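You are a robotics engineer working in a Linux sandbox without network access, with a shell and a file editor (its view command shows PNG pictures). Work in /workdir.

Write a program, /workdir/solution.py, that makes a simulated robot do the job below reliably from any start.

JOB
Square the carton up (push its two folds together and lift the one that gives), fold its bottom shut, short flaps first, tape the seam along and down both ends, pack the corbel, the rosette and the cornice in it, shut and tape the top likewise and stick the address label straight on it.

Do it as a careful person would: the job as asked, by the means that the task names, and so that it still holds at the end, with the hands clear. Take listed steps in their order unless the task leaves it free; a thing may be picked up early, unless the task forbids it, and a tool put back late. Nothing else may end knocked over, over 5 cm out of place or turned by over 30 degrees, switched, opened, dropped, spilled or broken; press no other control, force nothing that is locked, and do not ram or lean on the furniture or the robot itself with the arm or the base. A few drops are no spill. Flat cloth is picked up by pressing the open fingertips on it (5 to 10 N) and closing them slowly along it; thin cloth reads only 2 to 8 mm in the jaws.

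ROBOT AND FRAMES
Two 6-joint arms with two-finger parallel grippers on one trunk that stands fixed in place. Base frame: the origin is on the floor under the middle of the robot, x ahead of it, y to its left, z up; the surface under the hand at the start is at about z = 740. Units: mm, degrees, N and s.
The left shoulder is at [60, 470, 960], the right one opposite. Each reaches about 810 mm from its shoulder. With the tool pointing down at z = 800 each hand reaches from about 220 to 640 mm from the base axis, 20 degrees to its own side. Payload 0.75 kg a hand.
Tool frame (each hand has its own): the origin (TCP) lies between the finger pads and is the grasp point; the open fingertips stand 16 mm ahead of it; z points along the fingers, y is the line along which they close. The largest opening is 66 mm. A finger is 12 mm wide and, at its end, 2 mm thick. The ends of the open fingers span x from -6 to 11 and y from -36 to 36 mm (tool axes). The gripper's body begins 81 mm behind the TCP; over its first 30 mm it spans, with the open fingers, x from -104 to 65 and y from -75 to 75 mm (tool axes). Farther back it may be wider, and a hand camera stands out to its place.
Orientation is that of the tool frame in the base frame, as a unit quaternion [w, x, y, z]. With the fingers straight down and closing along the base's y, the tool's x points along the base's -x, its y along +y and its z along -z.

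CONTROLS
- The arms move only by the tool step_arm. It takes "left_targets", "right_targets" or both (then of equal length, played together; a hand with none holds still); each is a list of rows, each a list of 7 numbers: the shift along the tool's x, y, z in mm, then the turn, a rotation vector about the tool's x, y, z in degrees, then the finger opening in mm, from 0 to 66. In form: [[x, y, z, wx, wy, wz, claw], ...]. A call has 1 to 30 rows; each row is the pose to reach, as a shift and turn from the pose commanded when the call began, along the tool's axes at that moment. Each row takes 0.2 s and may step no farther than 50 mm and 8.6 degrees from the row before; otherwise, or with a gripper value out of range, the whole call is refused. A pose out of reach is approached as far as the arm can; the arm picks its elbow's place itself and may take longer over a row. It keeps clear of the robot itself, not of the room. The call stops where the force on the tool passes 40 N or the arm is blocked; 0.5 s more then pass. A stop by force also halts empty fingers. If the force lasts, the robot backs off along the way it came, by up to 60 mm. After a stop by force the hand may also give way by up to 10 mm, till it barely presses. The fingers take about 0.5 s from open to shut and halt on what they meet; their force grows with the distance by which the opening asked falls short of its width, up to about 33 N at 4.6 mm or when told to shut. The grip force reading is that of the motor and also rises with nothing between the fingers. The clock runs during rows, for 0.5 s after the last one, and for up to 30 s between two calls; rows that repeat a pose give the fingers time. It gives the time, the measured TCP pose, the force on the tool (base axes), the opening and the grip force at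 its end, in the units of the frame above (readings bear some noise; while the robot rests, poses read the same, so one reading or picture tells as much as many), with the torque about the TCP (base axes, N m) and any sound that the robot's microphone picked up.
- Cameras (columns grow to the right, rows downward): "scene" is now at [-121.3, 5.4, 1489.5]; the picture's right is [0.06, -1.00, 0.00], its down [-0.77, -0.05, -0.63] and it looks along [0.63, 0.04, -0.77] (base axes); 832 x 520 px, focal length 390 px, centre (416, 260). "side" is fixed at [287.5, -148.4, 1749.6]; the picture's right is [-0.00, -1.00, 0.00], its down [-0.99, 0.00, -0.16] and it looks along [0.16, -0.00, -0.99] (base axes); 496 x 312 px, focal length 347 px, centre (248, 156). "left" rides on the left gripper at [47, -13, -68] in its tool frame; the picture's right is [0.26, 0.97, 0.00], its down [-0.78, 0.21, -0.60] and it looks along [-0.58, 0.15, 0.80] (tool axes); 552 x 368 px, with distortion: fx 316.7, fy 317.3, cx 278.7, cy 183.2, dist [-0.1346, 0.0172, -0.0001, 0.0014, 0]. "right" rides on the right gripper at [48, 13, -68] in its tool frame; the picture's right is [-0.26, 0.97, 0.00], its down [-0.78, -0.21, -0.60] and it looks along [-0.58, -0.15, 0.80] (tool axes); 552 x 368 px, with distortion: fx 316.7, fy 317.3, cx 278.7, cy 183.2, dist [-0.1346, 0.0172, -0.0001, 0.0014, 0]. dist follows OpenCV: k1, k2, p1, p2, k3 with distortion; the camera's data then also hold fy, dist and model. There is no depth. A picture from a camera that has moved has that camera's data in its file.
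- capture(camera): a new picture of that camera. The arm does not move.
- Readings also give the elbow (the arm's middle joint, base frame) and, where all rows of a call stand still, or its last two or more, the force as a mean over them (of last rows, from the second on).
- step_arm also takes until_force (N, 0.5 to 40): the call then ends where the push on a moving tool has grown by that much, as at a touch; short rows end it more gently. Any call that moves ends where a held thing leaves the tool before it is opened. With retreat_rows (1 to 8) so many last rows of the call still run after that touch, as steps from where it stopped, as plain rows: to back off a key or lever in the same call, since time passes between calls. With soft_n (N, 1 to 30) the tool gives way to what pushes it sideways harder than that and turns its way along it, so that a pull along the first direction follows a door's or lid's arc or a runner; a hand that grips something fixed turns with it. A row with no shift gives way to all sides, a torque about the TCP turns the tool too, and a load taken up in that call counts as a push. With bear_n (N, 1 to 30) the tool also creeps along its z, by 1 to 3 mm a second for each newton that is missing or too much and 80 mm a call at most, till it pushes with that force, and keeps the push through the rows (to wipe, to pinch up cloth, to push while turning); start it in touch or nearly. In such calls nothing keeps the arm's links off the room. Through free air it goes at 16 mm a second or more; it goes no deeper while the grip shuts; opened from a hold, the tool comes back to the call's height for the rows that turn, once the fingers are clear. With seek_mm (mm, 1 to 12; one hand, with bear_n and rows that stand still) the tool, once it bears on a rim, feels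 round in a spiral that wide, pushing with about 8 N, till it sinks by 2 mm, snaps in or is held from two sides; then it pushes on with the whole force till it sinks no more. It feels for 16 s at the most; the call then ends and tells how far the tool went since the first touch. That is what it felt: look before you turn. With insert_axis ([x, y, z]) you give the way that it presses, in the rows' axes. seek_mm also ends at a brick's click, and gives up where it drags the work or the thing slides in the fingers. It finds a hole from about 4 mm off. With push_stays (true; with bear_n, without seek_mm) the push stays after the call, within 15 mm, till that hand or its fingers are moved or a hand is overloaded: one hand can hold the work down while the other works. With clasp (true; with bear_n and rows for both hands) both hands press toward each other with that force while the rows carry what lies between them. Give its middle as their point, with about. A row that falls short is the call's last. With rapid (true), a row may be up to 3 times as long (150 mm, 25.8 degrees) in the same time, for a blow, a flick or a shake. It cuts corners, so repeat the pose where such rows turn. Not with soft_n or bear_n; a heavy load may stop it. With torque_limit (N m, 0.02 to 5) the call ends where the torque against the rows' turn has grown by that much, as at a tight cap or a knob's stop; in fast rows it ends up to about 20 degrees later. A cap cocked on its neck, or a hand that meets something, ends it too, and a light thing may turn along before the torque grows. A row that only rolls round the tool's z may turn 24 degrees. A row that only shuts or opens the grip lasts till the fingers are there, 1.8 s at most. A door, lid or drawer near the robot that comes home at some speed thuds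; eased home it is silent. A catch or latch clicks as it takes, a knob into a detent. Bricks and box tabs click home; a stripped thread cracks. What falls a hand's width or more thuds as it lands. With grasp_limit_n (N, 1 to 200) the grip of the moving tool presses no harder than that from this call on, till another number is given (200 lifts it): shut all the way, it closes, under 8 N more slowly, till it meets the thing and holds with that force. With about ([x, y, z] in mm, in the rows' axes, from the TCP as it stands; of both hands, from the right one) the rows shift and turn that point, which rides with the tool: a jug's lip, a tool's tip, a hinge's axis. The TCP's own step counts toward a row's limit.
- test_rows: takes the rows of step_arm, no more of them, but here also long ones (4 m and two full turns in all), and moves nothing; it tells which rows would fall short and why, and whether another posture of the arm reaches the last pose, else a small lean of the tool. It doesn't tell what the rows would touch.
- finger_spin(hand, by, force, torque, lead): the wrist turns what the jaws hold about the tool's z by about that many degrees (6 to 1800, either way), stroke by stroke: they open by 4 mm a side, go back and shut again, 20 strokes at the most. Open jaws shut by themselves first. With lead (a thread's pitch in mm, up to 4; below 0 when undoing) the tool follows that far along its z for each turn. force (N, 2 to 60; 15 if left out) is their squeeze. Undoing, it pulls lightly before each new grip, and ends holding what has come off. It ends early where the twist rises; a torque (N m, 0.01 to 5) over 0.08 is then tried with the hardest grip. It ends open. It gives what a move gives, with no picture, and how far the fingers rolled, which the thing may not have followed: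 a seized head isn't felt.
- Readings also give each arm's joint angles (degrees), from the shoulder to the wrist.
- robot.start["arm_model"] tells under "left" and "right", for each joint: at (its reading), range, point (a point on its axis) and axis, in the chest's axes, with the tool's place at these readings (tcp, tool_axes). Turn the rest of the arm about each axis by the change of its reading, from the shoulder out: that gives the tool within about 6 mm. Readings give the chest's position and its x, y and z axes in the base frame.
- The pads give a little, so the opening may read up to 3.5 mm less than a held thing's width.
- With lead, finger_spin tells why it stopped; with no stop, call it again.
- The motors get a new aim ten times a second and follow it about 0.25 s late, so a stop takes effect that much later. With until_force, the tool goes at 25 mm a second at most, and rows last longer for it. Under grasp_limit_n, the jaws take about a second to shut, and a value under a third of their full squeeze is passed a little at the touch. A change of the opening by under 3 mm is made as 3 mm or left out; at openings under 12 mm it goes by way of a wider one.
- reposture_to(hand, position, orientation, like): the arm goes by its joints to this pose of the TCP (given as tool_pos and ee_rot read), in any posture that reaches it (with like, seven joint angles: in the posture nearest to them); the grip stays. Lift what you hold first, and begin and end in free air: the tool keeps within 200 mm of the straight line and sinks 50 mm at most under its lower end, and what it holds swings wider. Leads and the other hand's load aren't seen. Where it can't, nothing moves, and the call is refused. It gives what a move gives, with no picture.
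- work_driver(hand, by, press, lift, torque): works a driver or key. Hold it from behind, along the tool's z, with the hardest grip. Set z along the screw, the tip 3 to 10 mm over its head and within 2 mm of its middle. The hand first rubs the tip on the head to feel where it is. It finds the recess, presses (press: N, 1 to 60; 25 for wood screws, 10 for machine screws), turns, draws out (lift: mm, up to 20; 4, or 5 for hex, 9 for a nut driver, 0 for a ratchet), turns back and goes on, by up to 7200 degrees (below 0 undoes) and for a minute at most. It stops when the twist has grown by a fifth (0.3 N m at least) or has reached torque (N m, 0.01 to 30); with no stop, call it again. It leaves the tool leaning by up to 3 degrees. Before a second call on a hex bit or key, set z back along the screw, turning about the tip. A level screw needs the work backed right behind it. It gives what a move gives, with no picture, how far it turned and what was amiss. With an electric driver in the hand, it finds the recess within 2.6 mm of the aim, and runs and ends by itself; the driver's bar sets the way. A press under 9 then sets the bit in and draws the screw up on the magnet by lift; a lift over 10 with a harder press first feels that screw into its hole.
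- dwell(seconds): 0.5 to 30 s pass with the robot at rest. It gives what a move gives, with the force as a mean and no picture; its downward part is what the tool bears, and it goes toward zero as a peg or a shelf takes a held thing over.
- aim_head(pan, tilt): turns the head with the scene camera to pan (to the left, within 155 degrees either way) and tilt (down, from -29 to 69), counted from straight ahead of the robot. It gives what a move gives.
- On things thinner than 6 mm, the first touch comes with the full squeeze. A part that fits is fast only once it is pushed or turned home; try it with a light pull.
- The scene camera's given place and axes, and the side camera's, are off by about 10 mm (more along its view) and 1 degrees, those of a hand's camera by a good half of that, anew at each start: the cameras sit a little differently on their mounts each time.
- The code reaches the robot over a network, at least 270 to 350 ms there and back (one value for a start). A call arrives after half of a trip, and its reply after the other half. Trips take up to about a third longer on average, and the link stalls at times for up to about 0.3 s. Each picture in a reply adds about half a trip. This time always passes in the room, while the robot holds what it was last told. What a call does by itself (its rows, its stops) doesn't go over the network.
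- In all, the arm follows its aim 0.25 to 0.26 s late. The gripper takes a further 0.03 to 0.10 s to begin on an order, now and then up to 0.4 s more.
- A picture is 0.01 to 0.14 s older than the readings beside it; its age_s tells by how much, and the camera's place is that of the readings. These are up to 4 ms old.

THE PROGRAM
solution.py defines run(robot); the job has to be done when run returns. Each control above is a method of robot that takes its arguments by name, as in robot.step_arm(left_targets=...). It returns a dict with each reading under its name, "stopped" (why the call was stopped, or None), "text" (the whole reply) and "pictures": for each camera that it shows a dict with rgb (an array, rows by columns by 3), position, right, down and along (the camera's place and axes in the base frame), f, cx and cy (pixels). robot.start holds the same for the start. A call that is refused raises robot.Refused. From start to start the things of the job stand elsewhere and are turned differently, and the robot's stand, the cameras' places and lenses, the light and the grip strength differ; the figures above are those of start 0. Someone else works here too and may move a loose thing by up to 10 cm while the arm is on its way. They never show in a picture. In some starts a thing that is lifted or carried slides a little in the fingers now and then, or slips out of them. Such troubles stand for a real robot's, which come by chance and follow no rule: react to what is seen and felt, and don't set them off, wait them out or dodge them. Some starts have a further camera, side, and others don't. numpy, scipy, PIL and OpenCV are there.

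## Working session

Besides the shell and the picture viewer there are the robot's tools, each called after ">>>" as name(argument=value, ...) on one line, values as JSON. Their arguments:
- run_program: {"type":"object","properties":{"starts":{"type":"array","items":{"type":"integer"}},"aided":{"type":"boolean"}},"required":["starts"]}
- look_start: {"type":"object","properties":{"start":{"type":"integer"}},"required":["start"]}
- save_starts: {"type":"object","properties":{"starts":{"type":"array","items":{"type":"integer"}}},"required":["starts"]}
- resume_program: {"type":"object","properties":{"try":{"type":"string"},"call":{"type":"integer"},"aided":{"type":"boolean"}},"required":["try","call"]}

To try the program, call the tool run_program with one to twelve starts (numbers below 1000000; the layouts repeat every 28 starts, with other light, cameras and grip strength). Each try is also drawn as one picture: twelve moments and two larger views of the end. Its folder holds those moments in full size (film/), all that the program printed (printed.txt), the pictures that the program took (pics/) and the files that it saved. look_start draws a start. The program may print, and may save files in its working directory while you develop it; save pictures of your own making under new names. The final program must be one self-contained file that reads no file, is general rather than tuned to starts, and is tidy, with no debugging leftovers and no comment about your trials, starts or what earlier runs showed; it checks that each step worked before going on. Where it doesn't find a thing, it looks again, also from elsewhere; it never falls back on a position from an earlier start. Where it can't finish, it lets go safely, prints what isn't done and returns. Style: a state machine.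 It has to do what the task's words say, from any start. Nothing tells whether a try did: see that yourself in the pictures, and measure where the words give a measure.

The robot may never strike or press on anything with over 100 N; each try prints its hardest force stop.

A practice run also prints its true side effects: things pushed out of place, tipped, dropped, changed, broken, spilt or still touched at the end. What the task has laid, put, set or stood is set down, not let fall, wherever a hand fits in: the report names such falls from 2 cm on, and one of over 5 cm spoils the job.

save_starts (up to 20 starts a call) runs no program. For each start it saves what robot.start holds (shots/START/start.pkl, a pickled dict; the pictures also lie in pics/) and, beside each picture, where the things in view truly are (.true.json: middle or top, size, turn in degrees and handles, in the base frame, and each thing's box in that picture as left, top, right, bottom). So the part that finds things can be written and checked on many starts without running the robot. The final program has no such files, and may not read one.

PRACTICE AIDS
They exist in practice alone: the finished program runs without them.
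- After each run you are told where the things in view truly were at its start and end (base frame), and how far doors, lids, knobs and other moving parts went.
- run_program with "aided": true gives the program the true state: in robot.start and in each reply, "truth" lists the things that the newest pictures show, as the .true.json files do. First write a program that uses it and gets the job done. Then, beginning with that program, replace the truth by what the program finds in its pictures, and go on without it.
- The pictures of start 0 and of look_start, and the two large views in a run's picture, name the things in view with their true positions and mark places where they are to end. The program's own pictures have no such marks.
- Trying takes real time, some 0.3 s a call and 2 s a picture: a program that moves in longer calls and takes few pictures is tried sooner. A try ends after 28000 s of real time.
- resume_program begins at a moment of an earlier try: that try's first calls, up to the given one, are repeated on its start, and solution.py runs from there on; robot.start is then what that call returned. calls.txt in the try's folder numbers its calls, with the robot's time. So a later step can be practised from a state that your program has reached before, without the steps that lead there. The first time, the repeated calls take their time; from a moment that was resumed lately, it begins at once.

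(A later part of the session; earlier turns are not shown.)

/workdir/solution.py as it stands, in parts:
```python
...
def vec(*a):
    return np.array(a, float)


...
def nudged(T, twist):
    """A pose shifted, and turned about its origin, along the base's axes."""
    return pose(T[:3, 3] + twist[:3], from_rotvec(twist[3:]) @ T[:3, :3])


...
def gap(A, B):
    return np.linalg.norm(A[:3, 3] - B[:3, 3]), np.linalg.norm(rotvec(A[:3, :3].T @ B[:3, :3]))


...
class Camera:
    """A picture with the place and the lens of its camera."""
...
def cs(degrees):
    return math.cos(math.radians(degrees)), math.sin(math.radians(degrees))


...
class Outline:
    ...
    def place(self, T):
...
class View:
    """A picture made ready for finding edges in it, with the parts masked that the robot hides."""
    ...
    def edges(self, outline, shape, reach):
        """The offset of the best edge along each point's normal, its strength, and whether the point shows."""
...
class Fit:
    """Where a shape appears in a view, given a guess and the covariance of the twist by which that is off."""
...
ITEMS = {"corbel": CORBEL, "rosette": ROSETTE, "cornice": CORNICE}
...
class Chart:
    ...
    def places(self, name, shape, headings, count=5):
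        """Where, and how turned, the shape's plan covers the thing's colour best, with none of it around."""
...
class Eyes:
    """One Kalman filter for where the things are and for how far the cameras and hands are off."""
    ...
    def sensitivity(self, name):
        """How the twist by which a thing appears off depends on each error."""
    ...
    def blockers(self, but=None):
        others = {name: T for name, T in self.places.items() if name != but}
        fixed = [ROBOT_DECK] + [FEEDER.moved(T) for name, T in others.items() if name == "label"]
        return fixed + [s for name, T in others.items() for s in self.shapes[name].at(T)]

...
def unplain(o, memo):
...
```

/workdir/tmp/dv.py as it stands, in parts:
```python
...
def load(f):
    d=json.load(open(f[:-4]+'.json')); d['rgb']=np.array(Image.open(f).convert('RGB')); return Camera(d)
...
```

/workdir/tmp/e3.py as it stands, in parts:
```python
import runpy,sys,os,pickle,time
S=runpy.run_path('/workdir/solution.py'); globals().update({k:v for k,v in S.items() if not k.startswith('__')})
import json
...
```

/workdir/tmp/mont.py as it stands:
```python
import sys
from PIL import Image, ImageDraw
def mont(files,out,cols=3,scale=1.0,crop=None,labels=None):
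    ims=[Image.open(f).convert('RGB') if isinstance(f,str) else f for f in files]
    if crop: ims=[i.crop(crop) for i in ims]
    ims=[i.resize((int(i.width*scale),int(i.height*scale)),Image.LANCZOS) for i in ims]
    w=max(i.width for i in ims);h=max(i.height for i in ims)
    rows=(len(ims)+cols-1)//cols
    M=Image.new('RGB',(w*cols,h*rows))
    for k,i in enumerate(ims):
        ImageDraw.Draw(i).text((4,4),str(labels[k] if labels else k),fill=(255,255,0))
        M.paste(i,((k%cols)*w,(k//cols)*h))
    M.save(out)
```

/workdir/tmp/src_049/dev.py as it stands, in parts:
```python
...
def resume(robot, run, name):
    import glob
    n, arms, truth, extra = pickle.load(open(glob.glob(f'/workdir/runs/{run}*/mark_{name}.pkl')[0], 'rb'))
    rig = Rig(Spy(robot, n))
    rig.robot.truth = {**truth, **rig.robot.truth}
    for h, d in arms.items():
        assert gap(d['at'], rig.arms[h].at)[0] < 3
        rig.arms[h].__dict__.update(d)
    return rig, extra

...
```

>>> run_program(starts=[0,2,17,25], aided=true)

```text
start 0: the program ran to its end; ended at 163 s after 84 calls; force stops 0; side effects: cast corbel is still touched; cast rosette is still touched; cast cornice is still touched; picture: runs/050_start0/film.png
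truly, at the start (base frame, mm): carton middle [440.0, -190.0, 742.0], turned -90.0 degrees; corbel middle [402.0, -53.0, 765.0], turned 178.0 degrees; carton inside top [398.0, -190.0, 818.0], turned -90.0 degrees; rosette middle [329.0, 88.0, 751.0], turned 141.0 degrees; cornice middle [544.0, 94.0, 757.0], turned 46.0 degrees; address label middle [635.0, -415.0, 815.0], turned -90.0 degrees; carton back bottom flap middle [354.0, -340.0, 751.0], turned to 0.0 degrees (shut 90.0, open 0.0); carton back wall middle [440.0, -340.0, 751.0], turned to 178.0 degrees (shut 90.0, open 0.0); carton back top flap middle [526.0, -340.0, 751.0], turned to 0.0 degrees (shut 90.0, open 0.0); carton front bottom flap middle [354.0, -190.0, 742.0], turned to 0.0 degrees (shut 90.0, open 0.0); carton left bottom flap middle [358.0, -160.0, 748.0], turned to 0.0 degrees (shut 90.0, open 0.0); carton left wall middle [440.0, -160.0, 748.0], turned to 2.0 degrees (shut 90.0, open 0.0); red tape gun middle [448.0, -571.0, 769.0], turned 2.0 degrees; carton front top flap middle [526.0, -190.0, 742.0], turned to 0.0 degrees (shut 90.0, open 0.0); carton left top flap middle [522.0, -160.0, 748.0], turned to 0.0 degrees (shut 90.0, open 0.0); label feeder middle [661.0, -415.0, 777.0], turned -90.0 degrees
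truly, at the end (base frame, mm): corbel middle [2.0, -132.0, 858.0], turned -90.0 degrees; carton inside top [397.0, -192.0, 818.0], turned -90.0 degrees; rosette middle [56.0, 1.0, 844.0], turned 0.0 degrees; cornice middle [5.0, 126.0, 850.0], turned -91.0 degrees; address label middle [635.0, -415.0, 815.0], turned -90.0 degrees; cheek block middle [360.0, 310.0, 760.0], turned -90.0 degrees; red pillar middle [455.0, 310.0, 784.0], turned -90.0 degrees; mould slipper middle [405.0, 510.0, 800.0], turned -90.0 degrees; red tape gun middle [448.0, -571.0, 769.0], turned 2.0 degrees; green pillar middle [455.0, 250.0, 789.0], turned -90.0 degrees; cheek block middle [360.0, 248.0, 760.0], turned -90.0 degrees; carton right bottom flap middle [358.0, -372.0, 744.0], turned to -0.0 degrees (shut 90.0, open 0.0); carton back bottom flap middle [354.0, -342.0, 751.0], turned to 0.0 degrees (shut 90.0, open 0.0); carton back wall middle [440.0, -342.0, 751.0], turned to 178.0 degrees (shut 90.0, open 0.0); brace middle [535.0, 335.0, 745.0], turned -90.0 degrees; brass wing nut middle [370.0, 178.0, 750.0], turned -90.0 degrees
truly, parts that move: carton back bottom flap turns from 90 (shut) to 0 (open) degrees: 0 at the start, 0 to 0 on the way, 0 at the end; carton back wall turns from 90 (shut) to 0 (open) degrees: 178 at the start, 178 to 178 on the way, 178 at the end; carton back top flap turns from 90 (shut) to 0 (open) degrees: 0 at the start, 0 to 0 on the way, 0 at the end; carton front bottom flap turns from 90 (shut) to 0 (open) degrees: 0 at the start, 0 to 0 on the way, 0 at the end; carton left bottom flap turns from 90 (shut) to 0 (open) degrees: 0 at the start, 0 to 0 on the way, 0 at the end; carton left wall turns from 90 (shut) to 0 (open) degrees: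 2 at the start, 2 to 2 on the way, 2 at the end; carton front top flap turns from 90 (shut) to 0 (open) degrees: 0 at the start, 0 to 0 on the way, 0 at the end; carton left top flap turns from 90 (shut) to 0 (open) degrees: 0 at the start, 0 to 0 on the way, 0 at the end

start 2: the program ran to its end; ended at 222 s after 99 calls; force stops 0; side effects: cast corbel is still touched; cast rosette is still touched; picture: runs/050_start2/film.png
truly, at the start (base frame, mm): carton middle [430.0, -142.0, 742.0], turned -98.0 degrees; corbel middle [248.0, 121.0, 765.0], turned 62.0 degrees; carton inside top [389.0, -136.0, 818.0], turned -98.0 degrees; rosette middle [432.0, 38.0, 751.0], turned -77.0 degrees; cornice middle [598.0, -45.0, 757.0], turned -84.0 degrees; address label middle [631.0, -391.0, 815.0], turned -93.0 degrees; carton back bottom flap middle [324.0, -278.0, 751.0], turned to 0.0 degrees (shut 90.0, open 0.0); carton back wall middle [409.0, -291.0, 751.0], turned to 178.0 degrees (shut 90.0, open 0.0); carton back top flap middle [494.0, -303.0, 751.0], turned to 0.0 degrees (shut 90.0, open 0.0); carton front bottom flap middle [345.0, -130.0, 742.0], turned to 0.0 degrees (shut 90.0, open 0.0); red tape gun middle [385.0, -496.0, 769.0], turned -2.0 degrees; carton left bottom flap middle [353.0, -101.0, 748.0], turned to 0.0 degrees (shut 90.0, open 0.0); carton left wall middle [435.0, -112.0, 748.0], turned to 2.0 degrees (shut 90.0, open 0.0); brass wing nut middle [320.0, 228.0, 750.0], turned -90.0 degrees; carton front top flap middle [516.0, -154.0, 742.0], turned to 0.0 degrees (shut 90.0, open 0.0); carton left top flap middle [516.0, -124.0, 748.0], turned to 0.0 degrees (shut 90.0, open 0.0)
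truly, at the end (base frame, mm): carton middle [430.0, -142.0, 742.0], turned -98.0 degrees; corbel middle [1.0, -137.0, 858.0], turned 88.0 degrees; carton inside top [389.0, -136.0, 818.0], turned -98.0 degrees; rosette middle [56.0, -4.0, 844.0], turned 177.0 degrees; cornice middle [608.0, -185.0, 757.0], turned -97.0 degrees; address label middle [631.0, -391.0, 815.0], turned -93.0 degrees; carton front top flap middle [516.0, -154.0, 742.0], turned to 0.0 degrees (shut 90.0, open 0.0); carton left top flap middle [516.0, -124.0, 748.0], turned to 0.0 degrees (shut 90.0, open 0.0); carton back top flap middle [494.0, -303.0, 751.0], turned to 0.0 degrees (shut 90.0, open 0.0); carton left wall middle [435.0, -112.0, 748.0], turned to 2.0 degrees (shut 90.0, open 0.0); label feeder middle [657.0, -392.0, 777.0], turned -93.0 degrees; carton leaflet middle [768.0, 14.0, 873.0], turned -89.0 degrees; carton back wall middle [409.0, -291.0, 751.0], turned to 178.0 degrees (shut 90.0, open 0.0); carton left bottom flap middle [353.0, -101.0, 748.0], turned to 0.0 degrees (shut 90.0, open 0.0); red pillar middle [405.0, 360.0, 784.0], turned -90.0 degrees; carton front bottom flap middle [345.0, -130.0, 742.0], turned to 0.0 degrees (shut 90.0, open 0.0)
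truly, parts that move: carton back bottom flap turns from 90 (shut) to 0 (open) degrees: 0 at the start, 0 to 0 on the way, 0 at the end; carton back wall turns from 90 (shut) to 0 (open) degrees: 178 at the start, 178 to 178 on the way, 178 at the end; carton back top flap turns from 90 (shut) to 0 (open) degrees: 0 at the start, 0 to 0 on the way, 0 at the end; carton front bottom flap turns from 90 (shut) to 0 (open) degrees: 0 at the start, 0 to 0 on the way, 0 at the end; carton left bottom flap turns from 90 (shut) to 0 (open) degrees: 0 at the start, 0 to 0 on the way, 0 at the end; carton left wall turns from 90 (shut) to 0 (open) degrees: 2 at the start, 2 to 2 on the way, 2 at the end; carton front top flap turns from 90 (shut) to 0 (open) degrees: 0 at the start, 0 to 0 on the way, 0 at the end; carton left top flap turns from 90 (shut) to 0 (open) degrees: 0 at the start, 0 to 0 on the way, 0 at the end

start 17: the program ran to its end; ended at 244 s after 110 calls; force stops 0; side effects: cast rosette is still touched; cast cornice is still touched; picture: runs/050_start17/film.png
truly, at the start (base frame, mm): carton middle [397.0, -106.0, 742.0], turned -80.0 degrees; corbel middle [592.0, 59.0, 765.0], turned -117.0 degrees; carton inside top [355.0, -113.0, 818.0], turned -80.0 degrees; rosette middle [294.0, 133.0, 751.0], turned -31.0 degrees; cornice middle [418.0, 132.0, 757.0], turned 150.0 degrees; address label middle [627.0, -389.0, 815.0], turned -93.0 degrees; carton back bottom flap middle [339.0, -269.0, 751.0], turned to 0.0 degrees (shut 90.0, open 0.0); carton back wall middle [424.0, -253.0, 751.0], turned to 178.0 degrees (shut 90.0, open 0.0); carton front bottom flap middle [312.0, -121.0, 742.0], turned to 0.0 degrees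 (shut 90.0, open 0.0); carton left bottom flap middle [310.0, -91.0, 748.0], turned to 0.0 degrees (shut 90.0, open 0.0); carton left wall middle [391.0, -76.0, 748.0], turned to 2.0 degrees (shut 90.0, open 0.0); carton back top flap middle [509.0, -238.0, 751.0], turned to 0.0 degrees (shut 90.0, open 0.0); carton front top flap middle [482.0, -90.0, 742.0], turned to 0.0 degrees (shut 90.0, open 0.0); carton left top flap middle [472.0, -61.0, 748.0], turned to 0.0 degrees (shut 90.0, open 0.0); brass wing nut middle [320.0, 228.0, 750.0], turned -90.0 degrees; red tape gun middle [404.0, -468.0, 769.0], turned 8.0 degrees
truly, at the end (base frame, mm): carton middle [397.0, -106.0, 742.0], turned -80.0 degrees; corbel middle [565.0, 73.0, 762.0], turned -127.0 degrees; carton inside top [355.0, -113.0, 818.0], turned -80.0 degrees; rosette middle [49.0, -6.0, 844.0], turned -179.0 degrees; cornice middle [-5.0, 126.0, 850.0], turned 91.0 degrees; address label middle [627.0, -389.0, 815.0], turned -93.0 degrees; red pillar middle [405.0, 360.0, 784.0], turned -90.0 degrees; green pillar middle [405.0, 300.0, 789.0], turned -90.0 degrees; cheek block middle [310.0, 360.0, 760.0], turned -90.0 degrees; red tape gun middle [404.0, -468.0, 769.0], turned 8.0 degrees; cheek block middle [310.0, 298.0, 760.0], turned -90.0 degrees; mould slipper middle [355.0, 560.0, 800.0], turned -90.0 degrees; brace middle [485.0, 385.0, 745.0], turned -90.0 degrees; brass wing nut middle [320.0, 228.0, 750.0], turned -90.0 degrees; brass wing nut middle [390.0, 228.0, 750.0], turned -90.0 degrees; push knob middle [475.0, 230.0, 763.0], turned -90.0 degrees
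truly, parts that move: carton back bottom flap turns from 90 (shut) to 0 (open) degrees: 0 at the start, 0 to 0 on the way, 0 at the end; carton back wall turns from 90 (shut) to 0 (open) degrees: 178 at the start, 178 to 178 on the way, 178 at the end; carton front bottom flap turns from 90 (shut) to 0 (open) degrees: 0 at the start, 0 to 0 on the way, 0 at the end; carton left bottom flap turns from 90 (shut) to 0 (open) degrees: 0 at the start, 0 to 0 on the way, 0 at the end; carton left wall turns from 90 (shut) to 0 (open) degrees: 2 at the start, 2 to 2 on the way, 2 at the end; carton back top flap turns from 90 (shut) to 0 (open) degrees: 0 at the start, 0 to 0 on the way, 0 at the end; carton front top flap turns from 90 (shut) to 0 (open) degrees: 0 at the start, 0 to 0 on the way, 0 at the end; carton left top flap turns from 90 (shut) to 0 (open) degrees: 0 at the start, 0 to 0 on the way, 0 at the end

start 25: the program ran to its end; ended at 207 s after 98 calls; force stops 1, the hardest at 46 N; side effects: cast corbel is still touched; cast rosette is still touched; cast cornice is still touched; picture: runs/050_start25/film.png
truly, at the start (base frame, mm): corbel middle [242.0, 4.0, 765.0], turned -2.0 degrees; carton inside top [348.0, -140.0, 818.0], turned -90.0 degrees; rosette middle [615.0, -47.0, 751.0], turned -108.0 degrees; cornice middle [509.0, 123.0, 757.0], turned 42.0 degrees; address label middle [585.0, -365.0, 815.0], turned -90.0 degrees; mould stock middle [435.0, 760.0, 811.0], turned -90.0 degrees; carton back bottom flap middle [304.0, -290.0, 751.0], turned to 0.0 degrees (shut 90.0, open 0.0); zinc cornice profile middle [435.0, 820.0, 794.0], turned -90.0 degrees; mould slipper middle [355.0, 560.0, 800.0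], turned -90.0 degrees; carton back wall middle [390.0, -290.0, 751.0], turned to 178.0 degrees (shut 90.0, open 0.0); packing piece middle [370.0, 880.0, 805.0], turned -90.0 degrees; carton back top flap middle [476.0, -290.0, 751.0], turned to 0.0 degrees (shut 90.0, open 0.0); carton front bottom flap middle [304.0, -140.0, 742.0], turned to 0.0 degrees (shut 90.0, open 0.0); carton left bottom flap middle [308.0, -110.0, 748.0], turned to 0.0 degrees (shut 90.0, open 0.0); carton left wall middle [390.0, -110.0, 748.0], turned to 2.0 degrees (shut 90.0, open 0.0); red tape gun middle [398.0, -521.0, 769.0], turned 2.0 degrees
truly, at the end (base frame, mm): carton middle [409.0, -67.0, 742.0], turned -86.0 degrees; corbel middle [-3.0, -134.0, 858.0], turned 90.0 degrees; carton inside top [367.0, -70.0, 818.0], turned -86.0 degrees; rosette middle [54.0, 1.0, 844.0], turned -92.0 degrees; cornice middle [-3.0, 128.0, 850.0], turned -91.0 degrees; address label middle [585.0, -365.0, 815.0], turned -90.0 degrees; red pillar middle [405.0, 360.0, 784.0], turned -90.0 degrees; green pillar middle [405.0, 300.0, 789.0], turned -90.0 degrees; cheek block middle [310.0, 360.0, 760.0], turned -90.0 degrees; red tape gun middle [398.0, -521.0, 769.0], turned 2.0 degrees; cheek block middle [310.0, 298.0, 760.0], turned -90.0 degrees; mould slipper middle [355.0, 560.0, 800.0], turned -90.0 degrees; brace middle [485.0, 385.0, 745.0], turned -90.0 degrees; brass wing nut middle [320.0, 228.0, 750.0], turned -90.0 degrees; brass wing nut middle [390.0, 228.0, 750.0], turned -90.0 degrees; push knob middle [475.0, 230.0, 763.0], turned -90.0 degrees
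truly, parts that move: carton back bottom flap turns from 90 (shut) to 0 (open) degrees: 0 at the start, 0 to 0 on the way, 0 at the end; carton back wall turns from 90 (shut) to 0 (open) degrees: 178 at the start, 178 to 178 on the way, 178 at the end; carton back top flap turns from 90 (shut) to 0 (open) degrees: 0 at the start, 0 to 0 on the way, 0 at the end; carton front bottom flap turns from 90 (shut) to 0 (open) degrees: 0 at the start, 0 to 0.2 on the way, 0.2 at the end; carton left bottom flap turns from 90 (shut) to 0 (open) degrees: 0 at the start, 0 to 0 on the way, 0 at the end; carton left wall turns from 90 (shut) to 0 (open) degrees: 2 at the start, 2 to 2 on the way, 2 at the end; carton left top flap turns from 90 (shut) to 0 (open) degrees: 0 at the start, 0 to 0 on the way, 0 at the end; carton front top flap turns from 90 (shut) to 0 (open) degrees: 0 at the start, 0 to 0 on the way, 0 at the end
```

```bash
cd /workdir; for d in $(ls -d runs/050*); do echo "#### $d"; cat $d/log.txt; tail -3 $d/printed.txt; done
```

```text
#### runs/050_start0
  4 s carton ok q0.90 n170 at(436 -272 740) h0 tw(2 -1 -2 0 0 0) err(-4 -7 0) 0
  4 s gun ok q0.76 n61 at(585 -621 769) h2 tw(-1 1 1 0 0 0) err(-5 -6 0) -0
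  4 s cornice ok q0.85 n55 at(539 88 740) h46 tw(1 0 -1 0 0 0) err(-5 -6 0) -0
  4 s rosette ok q0.88 n31 at(325 82 740) h51 tw(0 0 -1 0 0 0) err(-4 -6 0) -0
  4 s corbel ok q0.81 n57 at(397 -59 740) h180 tw(1 0 -1 0 0 0) err(-5 -6 0) 2
  4 s label ok q0.95 n48 at(625 -420 815) h-90 tw(-1 1 1 0 0 0) err(-10 -5 0) -0
  7 l carton ok q0.79 n117 at(436 -272 740) h-0 tw(-2 -3 0 -1 1 0) err(-4 -7 0) -0?
  7 l gun ok q0.62 n42 at(584 -621 769) h2 tw(-1 0 1 0 0 0) err(-6 -5 0) -0
  7 l cornice ok q0.57 n62 at(543 89 740) h46 tw(3 1 -4 0 0 0) err(-1 -5 0) -0
  7 l rosette ok q0.86 n23 at(327 85 740) h51 tw(1 2 -1 0 0 0) err(-2 -3 0) -0
  7 l corbel ok q0.68 n69 at(399 -58 740) h179 tw(1 0 -1 0 0 -1) err(-3 -5 0) 1
  7 l label ok q0.72 n48 at(626 -419 815) h-90 tw(0 1 -2 0 0 0) err(-9 -4 0) -0
  10 r carton ok q0.80 n164 at(438 -270 740) h-0 tw(6 4 -5 0 0 -1) err(-2 -5 0) -0?
  10 r gun ok q0.68 n36 at(585 -619 769) h1 tw(0 -1 0 0 0 0) err(-5 -4 0) -1?
  10 r cornice NO q0.00 n0 at(544 91 740) h46 tw(0 0 0 0 0 0) err(0 -3 0) -0
  10 r rosette NO q0.00 n0 at(328 86 740) h51 tw(0 0 0 0 0 0) err(-1 -2 0) -0
  10 r corbel NO q0.00 n0 at(400 -57 740) h179 tw(0 0 0 0 0 0) err(-2 -4 0) 1
  10 r label ok q0.97 n69 at(627 -418 815) h-90 tw(0 0 0 0 0 0) err(-8 -3 0) -0
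  12 s carton ok q0.90 n170 at(438 -269 740) h-0 tw(0 0 0 0 0 0) err(-2 -4 0) -0?
  12 s gun ok q0.77 n62 at(585 -619 769) h1 tw(0 0 0 0 0 0) err(-5 -3 0) -1
  12 s cornice ok q0.87 n56 at(544 91 740) h46 tw(0 0 0 0 0 0) err(0 -3 0) -0
  12 s rosette ok q0.90 n31 at(328 86 740) h51 tw(0 0 0 0 0 0) err(-1 -2 0) -0
  12 s corbel ok q0.82 n59 at(400 -57 740) h179 tw(0 0 0 0 0 0) err(-2 -4 0) 1
  12 s label ok q0.95 n49 at(627 -418 815) h-90 tw(0 0 1 0 0 0) err(-8 -3 0) -0
== 13 t33 clear_table
  take rosette left end 0 shift 0 askew 0 lean 14 tilt 0
  15 l rosette ok q0.78 n88 at(328 87 740) h51 tw(-2 6 -1 0 0 0) err(-1 -1 0) -0
  19 l rosette ok q0.83 n123 at(328 88 740) h51 tw(0 4 -1 0 0 0) err(-1 0 0) 0
  opening 51.0
  32 l rosette ok q0.75 n88 at(54 -2 833) h-90 tw(-1 -3 1 0 0 0) err(-2 -3 0) -0
== 33 t69 clear_table
  take cornice left end 0 shift 0 askew 0 lean 8 tilt -7
  37 l cornice ok q0.57 n139 at(544 93 740) h46 tw(2 1 1 0 0 -1) err(0 -1 0) -0
  39 l cornice NO q0.50 n115 at(544 93 740) h46 tw(1 1 1 0 0 0) err(0 -1 0) -0
  opening 44.2
  57 l cornice ok q0.66 n135 at(0 126 833) h-90 tw(0 -5 -1 0 0 -1) err(-5 0 0) 1
== 58 t112 clear_table
  take corbel right end 180 shift 0 askew 0 lean 2 tilt -7
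  61 r corbel ok q0.61 n125 at(401 -55 740) h179 tw(2 -6 -3 0 0 0) err(-1 -2 0) 1
  64 r corbel ok q0.54 n120 at(401 -56 740) h178 tw(3 -2 1 0 0 -1) err(-1 -3 0) 0
  opening 40.3
  80 r corbel ok q0.72 n111 at(0 -130 833) h-90 tw(0 0 -2 0 0 0) err(-2 2 0) -0
== 81 t155 clear_table
== 82 t157 lay_out
  84 s carton ok q0.91 n172 at(437 -268 740) h-0 tw(0 -1 0 0 0 0) err(-2 -1 0) -0?
  84 s gun ok q0.77 n62 at(584 -618 769) h1 tw(0 1 0 0 0 0) err(-7 -2 0) -1
  84 s label ok q0.95 n49 at(626 -417 815) h-91 tw(0 0 0 0 0 0) err(-9 -2 0) -1
TROUBLE Trouble('the carton is out of reach') lay_out:236 presses:235
bias scene [ 0.  -6.8 -5.1 -0.1 -0.4  0.8] left [ 0.5 -1.8  4.3  0.9 -1.3 -0.3] right [-3.4  0.8  5.5 -0.2 -0.   1.2] cpu 10
#### runs/050_start17
  4 s carton ok q0.91 n145 at(409 -175 740) h9 tw(11 -3 -15 0 0 0) err(-1 5 0) -1
  4 s gun ok q0.76 n60 at(540 -495 769) h6 tw(0 1 0 0 0 0) err(-10 3 0) -2
  4 s cornice ok q0.87 n52 at(424 137 740) h148 tw(0 0 0 0 0 0) err(6 5 0) -2
  4 s rosette ok q0.92 n28 at(299 140 740) h58 tw(0 0 -1 0 0 1) err(5 7 0) -1
  4 s corbel ok q0.66 n26 at(596 59 740) h-117 tw(0 0 0 0 0 0) err(4 0 0) -0
  4 s label ok q0.98 n44 at(617 -389 815) h-94 tw(0 0 0 0 0 0) err(-10 0 0) -1
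  7 l carton ok q0.76 n140 at(409 -177 740) h10 tw(3 3 -6 0 3 4) err(-1 3 0) -0
  7 l gun ok q0.67 n66 at(541 -496 769) h7 tw(4 2 0 0 0 0) err(-9 2 0) -1
  7 l cornice ok q0.57 n46 at(422 135 740) h148 tw(-1 0 -1 0 0 0) err(4 3 0) -2
  7 l rosette NO q0.00 n0 at(297 138 740) h58 tw(0 0 0 0 0 0) err(3 5 0) -1
  7 l corbel ok q0.58 n48 at(594 58 740) h-117 tw(0 0 -1 0 0 0) err(2 -1 0) -0
  7 l label ok q0.71 n49 at(617 -389 815) h-94 tw(-1 1 -3 0 0 0) err(-10 0 0) -1
  11 r carton ok q0.82 n163 at(410 -177 740) h9 tw(12 -6 2 1 1 -5) err(0 3 0) -1
  11 r gun ok q0.63 n36 at(543 -495 769) h7 tw(3 2 -3 0 0 1) err(-7 3 0) -1
  11 r cornice NO q0.00 n0 at(424 135 740) h149 tw(0 0 0 0 0 0) err(6 3 0) -1
  11 r rosette NO q0.00 n0 at(299 138 740) h58 tw(0 0 0 0 0 0) err(5 5 0) -1
  11 r corbel ok q0.62 n37 at(596 58 740) h-117 tw(2 -1 1 0 0 0) err(4 -1 0) -0
  11 r label NO q0.64 n4 at(619 -388 815) h-94 tw(-1 -1 -1 0 0 0) err(-8 1 0) -1
  13 s carton ok q0.91 n146 at(410 -177 740) h9 tw(0 0 -1 0 0 0) err(0 2 0) -1
  13 s gun ok q0.76 n60 at(543 -495 769) h7 tw(-1 -1 0 0 0 0) err(-7 2 0) -1
  13 s cornice ok q0.87 n52 at(424 135 740) h149 tw(0 0 0 0 0 0) err(6 3 0) -1
  13 s rosette ok q0.92 n28 at(299 138 740) h58 tw(0 0 0 0 0 0) err(5 5 0) -1
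  13 s corbel ok q0.66 n26 at(597 58 740) h-117 tw(0 0 0 0 0 0) err(5 -1 0) -0
  13 s label ok q0.98 n44 at(619 -389 815) h-94 tw(1 0 0 0 0 0) err(-8 0 0) -1
== 14 t37 clear_table
  take rosette left end 0 shift 0 askew 0 lean 14 tilt 0
  17 l rosette ok q0.80 n94 at(298 139 740) h59 tw(-2 6 0 1 0 1) err(4 6 0) -0
  19 l rosette ok q0.82 n122 at(298 140 740) h59 tw(-1 4 -1 0 0 0) err(4 7 0) 0
  opening 51.2
  31 l rosette ok q0.79 n85 at(54 -1 833) h-90 tw(-1 -1 -1 0 0 0) err(5 5 0) -1
== 32 t71 clear_table
  take cornice left end 180 shift 0 askew 0 lean 14 tilt 0
  34 l cornice ok q0.61 n131 at(424 136 740) h149 tw(1 -1 0 -1 0 1) err(6 4 0) -1
  36 l cornice ok q0.57 n132 at(424 136 740) h149 tw(2 0 -1 0 0 1) err(6 4 0) -1
  opening 43.2
  51 l cornice ok q0.61 n122 at(1 132 833) h90 tw(1 4 -2 1 0 0) err(6 6 0) -1
== 52 t106 clear_table
  55 l corbel NO q0.49 n77 at(596 59 740) h-117 tw(1 0 4 -1 0 -1) err(4 0 0) -0
  58 s corbel ok q0.66 n26 at(596 59 740) h-117 tw(0 0 0 0 0 0) err(4 0 0) -0
== 59 t126 clear_table
  62 l corbel NO q0.49 n77 at(596 59 740) h-117 tw(2 0 3 -1 0 -1) err(4 0 0) -0
  65 s corbel ok q0.67 n26 at(596 59 740) h-117 tw(0 0 0 0 0 0) err(4 0 0) -0
== 66 t143 clear_table
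  68 l corbel NO q0.49 n79 at(596 59 740) h-117 tw(2 0 3 -1 0 -1) err(4 0 0) -0
  71 s corbel ok q0.67 n26 at(596 59 740) h-117 tw(0 0 0 0 0 0) err(4 0 0) -0
== 72 t158 clear_table
  75 l corbel NO q0.49 n77 at(596 59 740) h-117 tw(2 0 3 -1 0 0) err(4 0 0) -0
  78 s corbel ok q0.67 n26 at(596 59 740) h-117 tw(0 0 0 0 0 0) err(4 0 0) -0
== 79 t175 clear_table
  81 l corbel ok q0.51 n81 at(597 59 740) h-118 tw(2 0 3 -1 0 -1) err(5 0 0) -1
  90 l corbel NO q0.30 n38 at(557 88 740) h-118 tw(23 -28 5 -1 0 13) err(-8 15 4) 9
  93 s corbel NO q0.53 n21 at(581 70 740) h-119 tw(0 0 0 0 0 0) err(16 -3 4) 8
  93 s corbel NO q0.59 n23 at(588 -364 833) h1 tw(0 1 0 0 0 -2) err(23 -437 97) 128
  95 s corbel NO q0.52 n21 at(588 72 740) h-119 tw(1 0 0 0 0 0) err(23 -1 4) 8
  95 s corbel NO q0.55 n21 at(564 -365 833) h-172 tw(-2 -1 0 0 0 -2) err(-1 -438 97) -45
  97 s corbel NO q0.49 n19 at(573 71 740) h-119 tw(0 0 0 0 0 0) err(8 -2 4) 8
  97 s corbel NO q0.58 n23 at(582 -360 833) h1 tw(0 1 0 0 0 -2) err(17 -433 97) 128
  100 r corbel NO q0.55 n45 at(594 -397 833) h10 tw(5 -12 -2 0 0 -13) err(29 -470 97) 137
  103 r corbel NO q0.31 n17 at(771 148 740) h-145 tw(3 0 3 0 0 -3) err(206 75 4) -18
  103 r corbel NO q0.27 n17 at(591 1 833) h-140 tw(4 -5 1 0 0 -9) err(26 -72 97) -13
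  106 l corbel NO q0.41 n32 at(575 49 740) h-112 tw(0 0 0 0 0 1) err(10 -24 4) 15
  106 l corbel NO q0.28 n14 at(607 115 833) h162 tw(0 0 -1 0 0 0) err(42 42 97) -71
  109 l corbel NO q0.38 n13 at(770 -353 740) h-37 tw(2 0 3 0 0 1) err(205 -426 4) 90
  109 l corbel NO q0.30 n17 at(499 -236 833) h167 tw(-1 0 -1 0 0 0) err(-66 -309 97) -66
TROUBLE Trouble('cannot find the corbel') clear_table:204 draw_near:192 find:82
bias scene [  5.8  -4.  -18.1  -0.   -0.3  -0.2] left [ 1.6 -0.5  2.5  0.1 -2.6 -4.1] right [-2.6  0.9  0.8 -1.5 -0.4  4.3] cpu 27
#### runs/050_start2
  4 s carton ok q0.88 n124 at(421 -207 740) h-7 tw(4 -1 -5 0 0 0) err(2 9 0) 1
  4 s gun ok q0.76 n59 at(530 -540 769) h-2 tw(0 1 1 0 0 0) err(7 11 0) 0
  4 s cornice ok q0.80 n47 at(593 -33 740) h-83 tw(1 0 0 0 0 0) err(-5 12 0) 1
  4 s rosette ok q0.90 n28 at(429 48 740) h13 tw(0 0 0 0 0 2) err(-3 10 0) 0
  4 s corbel ok q0.76 n25 at(245 129 740) h63 tw(0 0 0 0 0 0) err(-3 8 0) 1
  4 s label ok q0.84 n38 at(628 -375 815) h-93 tw(-1 0 1 0 0 0) err(-3 16 0) -0
  7 l carton ok q0.80 n134 at(422 -209 740) h-7 tw(-12 -13 2 -3 5 2) err(2 7 0) 1
  7 l gun ok q0.70 n47 at(531 -541 769) h-2 tw(1 1 -1 0 0 0) err(7 10 0) 0
  7 l cornice ok q0.65 n24 at(593 -33 740) h-83 tw(0 2 -1 0 0 0) err(-5 12 0) 1
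  7 l rosette ok q0.78 n57 at(429 47 740) h14 tw(0 0 -1 0 0 0) err(-3 9 0) 1
  7 l corbel NO q0.00 n0 at(244 128 740) h63 tw(0 0 0 0 0 0) err(-4 7 0) 1
  7 l label ok q0.89 n61 at(629 -375 815) h-93 tw(1 2 -1 0 0 0) err(-2 16 0) 0
  10 r carton ok q0.82 n167 at(422 -210 740) h-7 tw(2 -15 -7 -5 -1 3) err(3 7 0) 1
  10 r gun ok q0.64 n49 at(532 -541 769) h-1 tw(3 0 -4 1 0 0) err(9 9 0) 1
  10 r cornice ok q0.73 n65 at(595 -33 740) h-83 tw(0 0 -1 0 0 0) err(-3 12 0) 1
  10 r rosette NO q0.00 n0 at(429 46 740) h14 tw(0 0 0 0 0 0) err(-3 8 0) 1
  10 r corbel NO q0.00 n0 at(244 127 740) h63 tw(0 0 0 0 0 0) err(-4 6 0) 1
  10 r label NO q0.00 n0 at(632 -375 815) h-92 tw(0 0 0 0 0 0) err(1 16 0) 1
  12 s carton ok q0.88 n124 at(423 -210 740) h-7 tw(0 1 0 0 0 0) err(3 6 0) 1
  12 s gun ok q0.76 n59 at(533 -541 769) h-1 tw(0 0 1 0 0 0) err(9 9 0) 1
  12 s cornice ok q0.79 n46 at(595 -34 740) h-83 tw(0 -1 -1 0 0 0) err(-3 11 0) 1
  12 s rosette ok q0.91 n28 at(429 46 740) h14 tw(0 0 0 0 0 0) err(-3 8 0) 1
  12 s corbel ok q0.75 n25 at(245 127 740) h63 tw(0 0 0 0 0 0) err(-3 6 0) 1
  12 s label ok q0.84 n38 at(631 -376 815) h-93 tw(0 -1 0 0 0 0) err(0 15 0) 0
== 13 t34 clear_table
  take rosette left end 0 shift 0 askew 0 lean 14 tilt 0
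  17 l rosette ok q0.86 n101 at(430 47 740) h14 tw(2 2 -2 0 0 1) err(-2 9 0) 1
  20 l rosette ok q0.87 n139 at(430 47 740) h14 tw(2 0 -1 0 0 0) err(-2 9 0) 1
  opening 51.0
  31 l rosette ok q0.75 n91 at(55 1 833) h-90 tw(0 2 2 1 0 0) err(-1 5 0) 3
== 32 t67 clear_table
  take corbel left end 180 shift -14 askew 0 lean 14 tilt 0
  34 l corbel NO q0.40 n58 at(245 127 740) h63 tw(-1 -9 8 0 0 1) err(-3 6 0) 1
  37 s corbel ok q0.75 n25 at(245 127 740) h63 tw(0 0 0 0 0 0) err(-3 6 0) 1
  opening 66.0
== 38 t82 clear_table
  take corbel left end 180 shift -14 askew 0 lean 14 tilt 0
  40 l corbel NO q0.43 n63 at(245 127 740) h63 tw(13 -6 0 0 0 1) err(-3 6 0) 1
  43 s corbel ok q0.76 n25 at(245 127 740) h63 tw(0 0 0 0 0 -1) err(-3 6 0) 1
  opening 66.0
== 44 t101 clear_table
  take corbel left end 180 shift -14 askew 0 lean 14 tilt 0
  46 l corbel NO q0.44 n66 at(245 127 740) h63 tw(14 -6 1 0 0 2) err(-3 6 0) 1
  49 s corbel ok q0.76 n25 at(245 127 740) h63 tw(0 0 0 0 0 0) err(-3 6 0) 1
  opening 66.0
== 50 t119 clear_table
  take corbel left end 180 shift -14 askew 0 lean 14 tilt 0
  52 l corbel ok q0.69 n97 at(249 121 740) h65 tw(9 -15 6 -1 0 2) err(1 0 0) 3
  54 l corbel ok q0.64 n112 at(249 120 740) h65 tw(2 -4 3 0 1 1) err(1 -1 0) 3
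  opening 39.4
  65 l corbel ok q0.75 n93 at(-1 -130 833) h90 tw(-1 0 -4 0 0 0) err(-2 7 0) 2
== 66 t148 clear_table
  71 r cornice ok q0.60 n149 at(597 -34 740) h-83 tw(3 1 -5 0 0 1) err(-1 11 0) 1
  80 r cornice ok q0.58 n137 at(621 -98 739) h-80 tw(16 -16 -5 0 1 3) err(1 16 -1) 2
== 81 t185 clear_table
  84 r cornice ok q0.60 n164 at(621 -100 739) h-80 tw(0 -3 -2 0 1 0) err(1 14 -1) 2
  90 r cornice ok q0.59 n138 at(615 -168 739) h-78 tw(7 -22 -2 0 1 2) err(2 17 -1) 2
== 91 t208 clear_table
  take cornice right end 180 shift 18 askew -20 lean 20 tilt -13
  93 r cornice ok q0.66 n156 at(613 -171 739) h-78 tw(-5 -6 -4 0 0 0) err(0 14 -1) 2
  95 r cornice ok q0.63 n85 at(612 -172 739) h-78 tw(-2 -4 -3 0 1 0) err(-1 13 -1) 2
   STOP 99 ['stopped in row 3 (right hand): the held thing left the tool; the commanded pose is now the meas'] clear_table:207 take:145
TROUBLE Trouble('a move was stopped: stopped in row 3 (right hand): the held thing left the tool; the commanded pose is now the measured one') clear_table:207 take_logged:381 take:145 go:-342
bias scene [ 9.8 -2.1 -5.9  0.2 -0.5  0.4] left [-1.4  1.6  0.4  3.2 -5.2 -2.2] right [-2.4  2.4  6.4  4.3  0.3 -3. ] cpu 16
#### runs/050_start25
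  4 s carton ok q0.92 n178 at(382 -215 740) h0 tw(4 -2 -6 0 0 0)
  4 s gun ok q0.75 n66 at(533 -564 769) h2 tw(-1 1 1 0 0 0) err(-8 2 0) -0
  4 s cornice ok q0.85 n55 at(500 124 740) h42 tw(0 0 0 0 0 0) err(-9 1 0) 0
  4 s rosette ok q0.84 n25 at(605 -45 740) h-16 tw(0 0 0 0 0 -3) err(-10 2 0) 2
  4 s corbel ok q0.94 n37 at(233 5 740) h-2 tw(1 0 0 0 0 0) err(-9 1 0) 0
  4 s label ok q0.97 n52 at(574 -363 815) h-90 tw(-1 0 1 0 0 0) err(-11 2 0) 0
  6 l carton ok q0.79 n122 at(384 -215 740) h-0 tw(-6 -2 -8 1 0 -3) err(-6 0 0) -0
  6 l gun ok q0.63 n42 at(532 -564 769) h2 tw(-4 -2 1 0 0 -1) err(-8 2 0) -0
  6 l cornice ok q0.67 n53 at(505 125 740) h42 tw(3 0 -2 0 0 0) err(-4 2 0) -0
  6 l rosette NO q0.00 n0 at(609 -46 740) h-16 tw(0 0 0 0 0 0) err(-6 1 0) 2
  6 l corbel ok q0.79 n31 at(238 7 740) h-2 tw(2 1 -1 0 0 -1) err(-4 3 0) -0
  6 l label ok q0.80 n57 at(575 -363 815) h-90 tw(0 2 -2 0 0 0) err(-10 2 0) -0
  9 r carton ok q0.81 n165 at(389 -215 740) h1 tw(11 -23 -12 -7 -1 3) err(-1 0 0) 1
  9 r gun ok q0.70 n25 at(539 -562 769) h2 tw(1 1 -1 0 0 0) err(-2 4 0) -0?
  9 r cornice ok q0.76 n45 at(506 125 740) h42 tw(-5 2 2 0 0 1) err(-3 2 0) 0
  9 r rosette ok q0.75 n32 at(611 -45 740) h-17 tw(0 -1 -2 0 0 -1) err(-4 2 0) 1
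  9 r corbel ok q0.88 n42 at(240 4 740) h-2 tw(-1 0 0 0 0 0) err(-2 0 0) -0
  9 r label NO q0.00 n0 at(581 -362 815) h-90 tw(0 0 0 0 0 0) err(-4 3 0) 0
  11 s carton ok q0.92 n177 at(390 -216 740) h0 tw(0 1 -1 0 0 0) err(0 -1 0) 0
  11 s gun ok q0.74 n65 at(540 -563 769) h2 tw(0 0 1 0 0 0) err(0 3 0) 0
  11 s cornice ok q0.85 n55 at(506 125 740) h42 tw(1 -1 0 0 0 0) err(-3 2 0) 0
  11 s rosette ok q0.84 n25 at(612 -45 740) h-17 tw(0 0 0 0 0 0) err(-3 2 0) 1
  11 s corbel ok q0.94 n42 at(240 4 740) h-2 tw(0 0 0 0 0 0) err(-2 0 0) -0
  11 s label ok q0.98 n53 at(581 -362 815) h-90 tw(0 -1 1 0 0 0) err(-4 3 0) 0
== 12 t32 clear_table
  take corbel left end 180 shift 0 askew 0 lean 14 tilt 0
  15 l corbel ok q0.56 n83 at(239 5 740) h-2 tw(-6 2 4 0 1 0) err(-3 1 0) -0
  19 l corbel ok q0.56 n94 at(239 5 740) h-2 tw(-3 0 1 -1 1 0) err(-3 1 0) -0
  opening 39.4
  33 l corbel ok q0.73 n94 at(1 -134 833) h90 tw(2 -6 -2 0 0 0) err(4 0 0) -0
== 34 t73 clear_table
  take cornice left end 0 shift 0 askew 0 lean 14 tilt 0
  37 l cornice ok q0.65 n141 at(506 127 740) h43 tw(4 4 -3 1 0 0) err(-3 4 0) 1
  40 l cornice ok q0.53 n123 at(506 127 740) h43 tw(3 1 -3 0 0 0) err(-3 4 0) 1
  opening 43.4
    48 left hand out of reach, approached as far as the arm can: row 2 (row 2: the arm would meet the robot's body; short by 4.0 mm and 0.0 degrees) clear_table:208 park:162 put:152
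  51 l cornice ok q0.64 n140 at(1 129 833) h-90 tw(2 -1 -2 0 0 0) err(4 1 0) 1
== 52 t107 clear_table
  56 r rosette ok q0.76 n100 at(611 -41 740) h-17 tw(-3 9 -5 1 0 0) err(-4 6 0) 1
  62 r rosette ok q0.84 n101 at(574 -85 739) h-13 tw(-11 -3 -3 1 0 3) err(-5 13 -1) 2
== 63 t131 clear_table
  take rosette right end 90 shift 0 askew 0 lean 32 tilt 0
  65 r rosette ok q0.85 n103 at(570 -86 739) h-13 tw(-8 -1 -2 1 0 1) err(-9 12 -1) 2
  67 r rosette ok q0.81 n129 at(570 -87 739) h-13 tw(-2 -2 -4 1 0 0) err(-9 11 -1) 2
  opening 51.1
    77 right hand out of reach, approached as far as the arm can: row 2 (row 2: the arm would meet the robot's body; short by 5.0 mm and 0.0 degrees) clear_table:208 park:162 put:152
  80 r rosette ok q0.66 n80 at(58 2 833) h-0 tw(5 2 2 0 -1 0) err(4 1 0) 2
== 81 t161 clear_table
== 82 t162 lay_out
  84 s carton ok q0.92 n178 at(390 -214 740) h1 tw(0 1 0 0 0 0) err(0 1 0) 1
  84 s gun ok q0.74 n65 at(543 -560 769) h3 tw(0 0 0 0 0 0) err(3 6 0) 1
  84 s label ok q0.98 n53 at(583 -359 815) h-89 tw(0 -1 1 0 0 0) err(-2 6 0) 1
   STOP 91 ['stopped in row 5 (right hand): the force on the tool passed its limit at 46 N (the readings are'] lay_out:240
== 94 t194 lay_out
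  97 s carton ok q0.91 n148 at(413 -139 740) h5 tw(5 -15 0 0 0 5) err(-1 2 0) 1
  97 s gun ok q0.76 n67 at(543 -559 769) h3 tw(0 0 0 0 0 0) err(3 6 0) 1
  97 s label ok q0.98 n53 at(583 -359 815) h-89 tw(0 0 0 0 0 0) err(-2 6 0) 1
== 98 t207 square_up
bias scene [ 4.1 -8.  -3.8 -0.1 -0.5 -0.3] left [-3.7 -1.5  2.9 -0.7 -1.1  4. ] right [-3.9  1.   5.6  5.5  1.  -2.4] cpu 13
```

```bash
cd /workdir/tmp; python3 - <<'P'
from PIL import Image
from mont import mont
fs=[('17','0055_left'),('17','0081_left'),('17','0090_left'),('2','0034_left'),('2','0046_left'),('2','0052_left'),('2','0095_right'),('0','0039_left'),('0','0064_right')]
mont([Image.open(f'../runs/050_start{s}/ov_{n}.jpg').rotate(180) for s,n in fs],'m1.png',3,0.9,labels=[a+' '+b for a,b in fs])
P
```

```text
(no output)
```

View /workdir/tmp/m1.png

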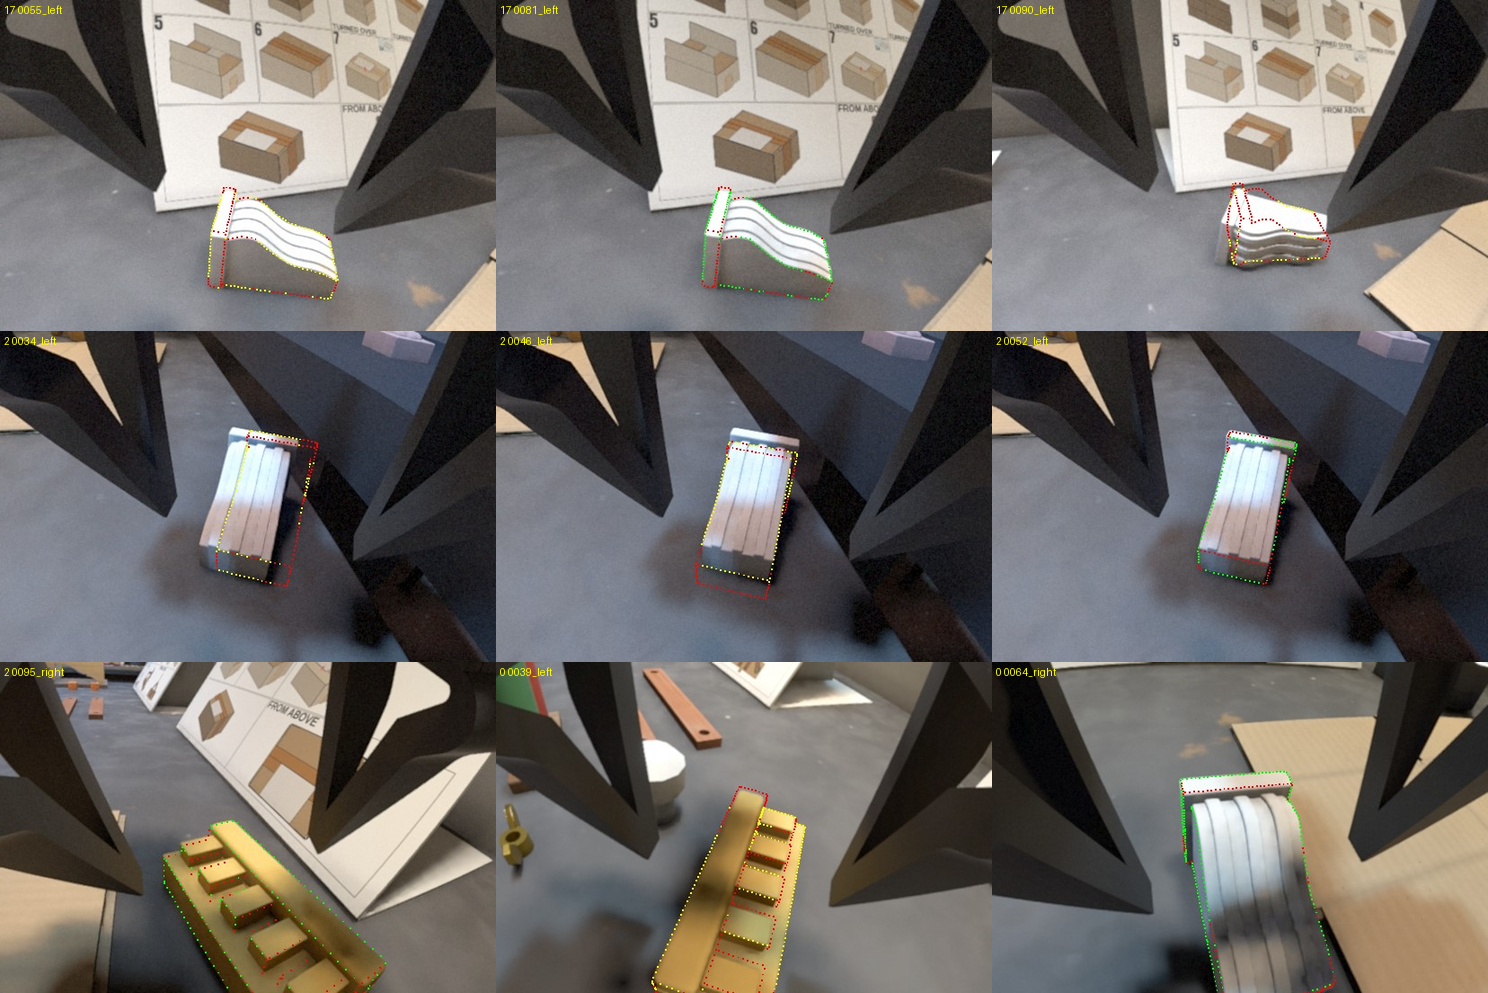

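```bash
cd /workdir; cat > tmp/rp.py <<'P'
"""Replay of saved glances."""
import runpy,sys,os,pickle,time,glob,re
os.chdir('/workdir/tmp')
S=runpy.run_path('/workdir/solution.py'); G=S['drive'].__globals__; globals().update({k:v for k,v in S.items() if not k.startswith('__')})
Eyes.fit,Eyes.spot,Eyes.glance=S['_fit'],S['_spot'],S['_glance']
from mont import mont
def eye(f):
    p,cam,free,truth=pickle.load(open(f,'rb')); e=unplain(p,{}); c=Camera.__new__(Camera); c.__dict__.update(cam)
    e.view=View(c); e.view.free=free.astype(np.float32); e.truth=truth; e.n=int(f[-8:-4]); return e
def looks(run):
    for d in sorted(glob.glob(f'/workdir/runs/{run}*')):
        for l in open(d+'/log.txt'):
            m=re.match(r'  (\d+) (\w) (\w+) (ok|NO) q(\S+) n(\d+)',l)
            if m: yield d,int(m[1]),m[2],m[3],m[4]=='ok',float(m[5]),int(m[6])
def overlay(f,T=None,scale=1.0):
    im=Image.fromarray((255*(f.view.camera.rgb/255.)**0.7).astype(np.uint8)); im=im.resize((int(im.width*scale),int(im.height*scale)),Image.BICUBIC); d=ImageDraw.Draw(im); o=f.outline
    o.place(f.T if T is None else T); off,s,sh=f.view.edges(o,f.shape,2)
    for p,k,e,h in zip((o.pixels+.5)*scale,s,off,sh): d.rectangle([p[0]-.5,p[1]-.5,p[0]+.4,p[1]+.4],fill=(0,255,0) if k>.4 and abs(e)<1.5 else (255,0,0) if h else (0,0,255))
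    return im.rotate(180) if im.width<600*scale else im
P
cd tmp; cat > f1.py <<'P'
from rp import *
L=[x for x in looks('050') if x[2]!='s' and x[3] in ITEMS and x[6]>55 and x[1]>13 and not ('start17' in x[0] and x[1]>85)]
rng=np.random.default_rng(1)
for soft,inner in ((0.045,0.5),(0.028,0.5),(0.028,0.2),(0.018,0.2)):
    View.SOFT=soft; R={n:([],[]) for n in ITEMS}
    for d,n,src,name,ok,q,c in L:
        e=eye(f'{d}/eye_{n:04d}.pkl')
        if name not in e.places: continue
        e.shapes[name].inner=inner
        H=e.sensitivity(name); sp=H@e.P@H.T+np.diag(vec(7,7,3,.5,.5,3)**2)
        f=Fit(e.view,e.shapes[name],e.places[name],sp,e.blockers(name),5000); R[name][0].append(f.quality)
        g=Fit(e.view,e.shapes[name],nudged(f.T,vec(*(rng.uniform(45,70)*vec(*cs(rng.uniform(0,360)))),0,0,0,rng.uniform(-40,40))),sp,e.blockers(name),3000)
        if gap(g.T,f.T)[0]>8 and g.count>14: R[name][1].append(g.quality)
    print(soft,inner)
    for n,(a,b) in R.items(): print('  ',n,'true',np.sort(a)[:6].round(2).tolist(),'false',np.sort(b)[-4:].round(2).tolist())
P
time python3 f1.py
```

```text
0.045 0.5
   corbel true [0.49, 0.49, 0.49, 0.49, 0.51, 0.54] false [0.28, 0.28, 0.3, 0.36]
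   rosette true [0.67, 0.74, 0.75, 0.77, 0.78, 0.8] false [0.16, 0.22, 0.29, 0.41]
   cornice true [0.51, 0.56, 0.57, 0.58, 0.59, 0.6] false [0.46, 0.47, 0.49, 0.51]
0.028 0.5
   corbel true [0.54, 0.54, 0.54, 0.54, 0.56, 0.57] false [0.35, 0.39, 0.4, 0.42]
   rosette true [0.69, 0.78, 0.79, 0.79, 0.83, 0.83] false [0.23, 0.28, 0.32, 0.41]
   cornice true [0.54, 0.59, 0.61, 0.61, 0.64, 0.64] false [0.16, 0.17, 0.18, 0.26]
0.028 0.2
   corbel true [0.57, 0.57, 0.57, 0.57, 0.59, 0.61] false [0.41, 0.41, 0.43, 0.61]
   rosette true [0.73, 0.78, 0.82, 0.82, 0.83, 0.84] false [0.25, 0.25, 0.29, 0.51]
   cornice true [0.64, 0.66, 0.68, 0.69, 0.7, 0.7] false [0.26, 0.35, 0.57, 0.61]
0.018 0.2
   corbel true [0.61, 0.61, 0.61, 0.61, 0.62, 0.63] false [0.43, 0.43, 0.44, 0.53]
   rosette true [0.73, 0.78, 0.83, 0.85, 0.85, 0.86] false []
   cornice true [0.67, 0.68, 0.68, 0.7, 0.71, 0.72] false [0.58, 0.58, 0.6, 0.6]
real	0m49.508s
user	1m35.796s
sys	0m1.264s
```

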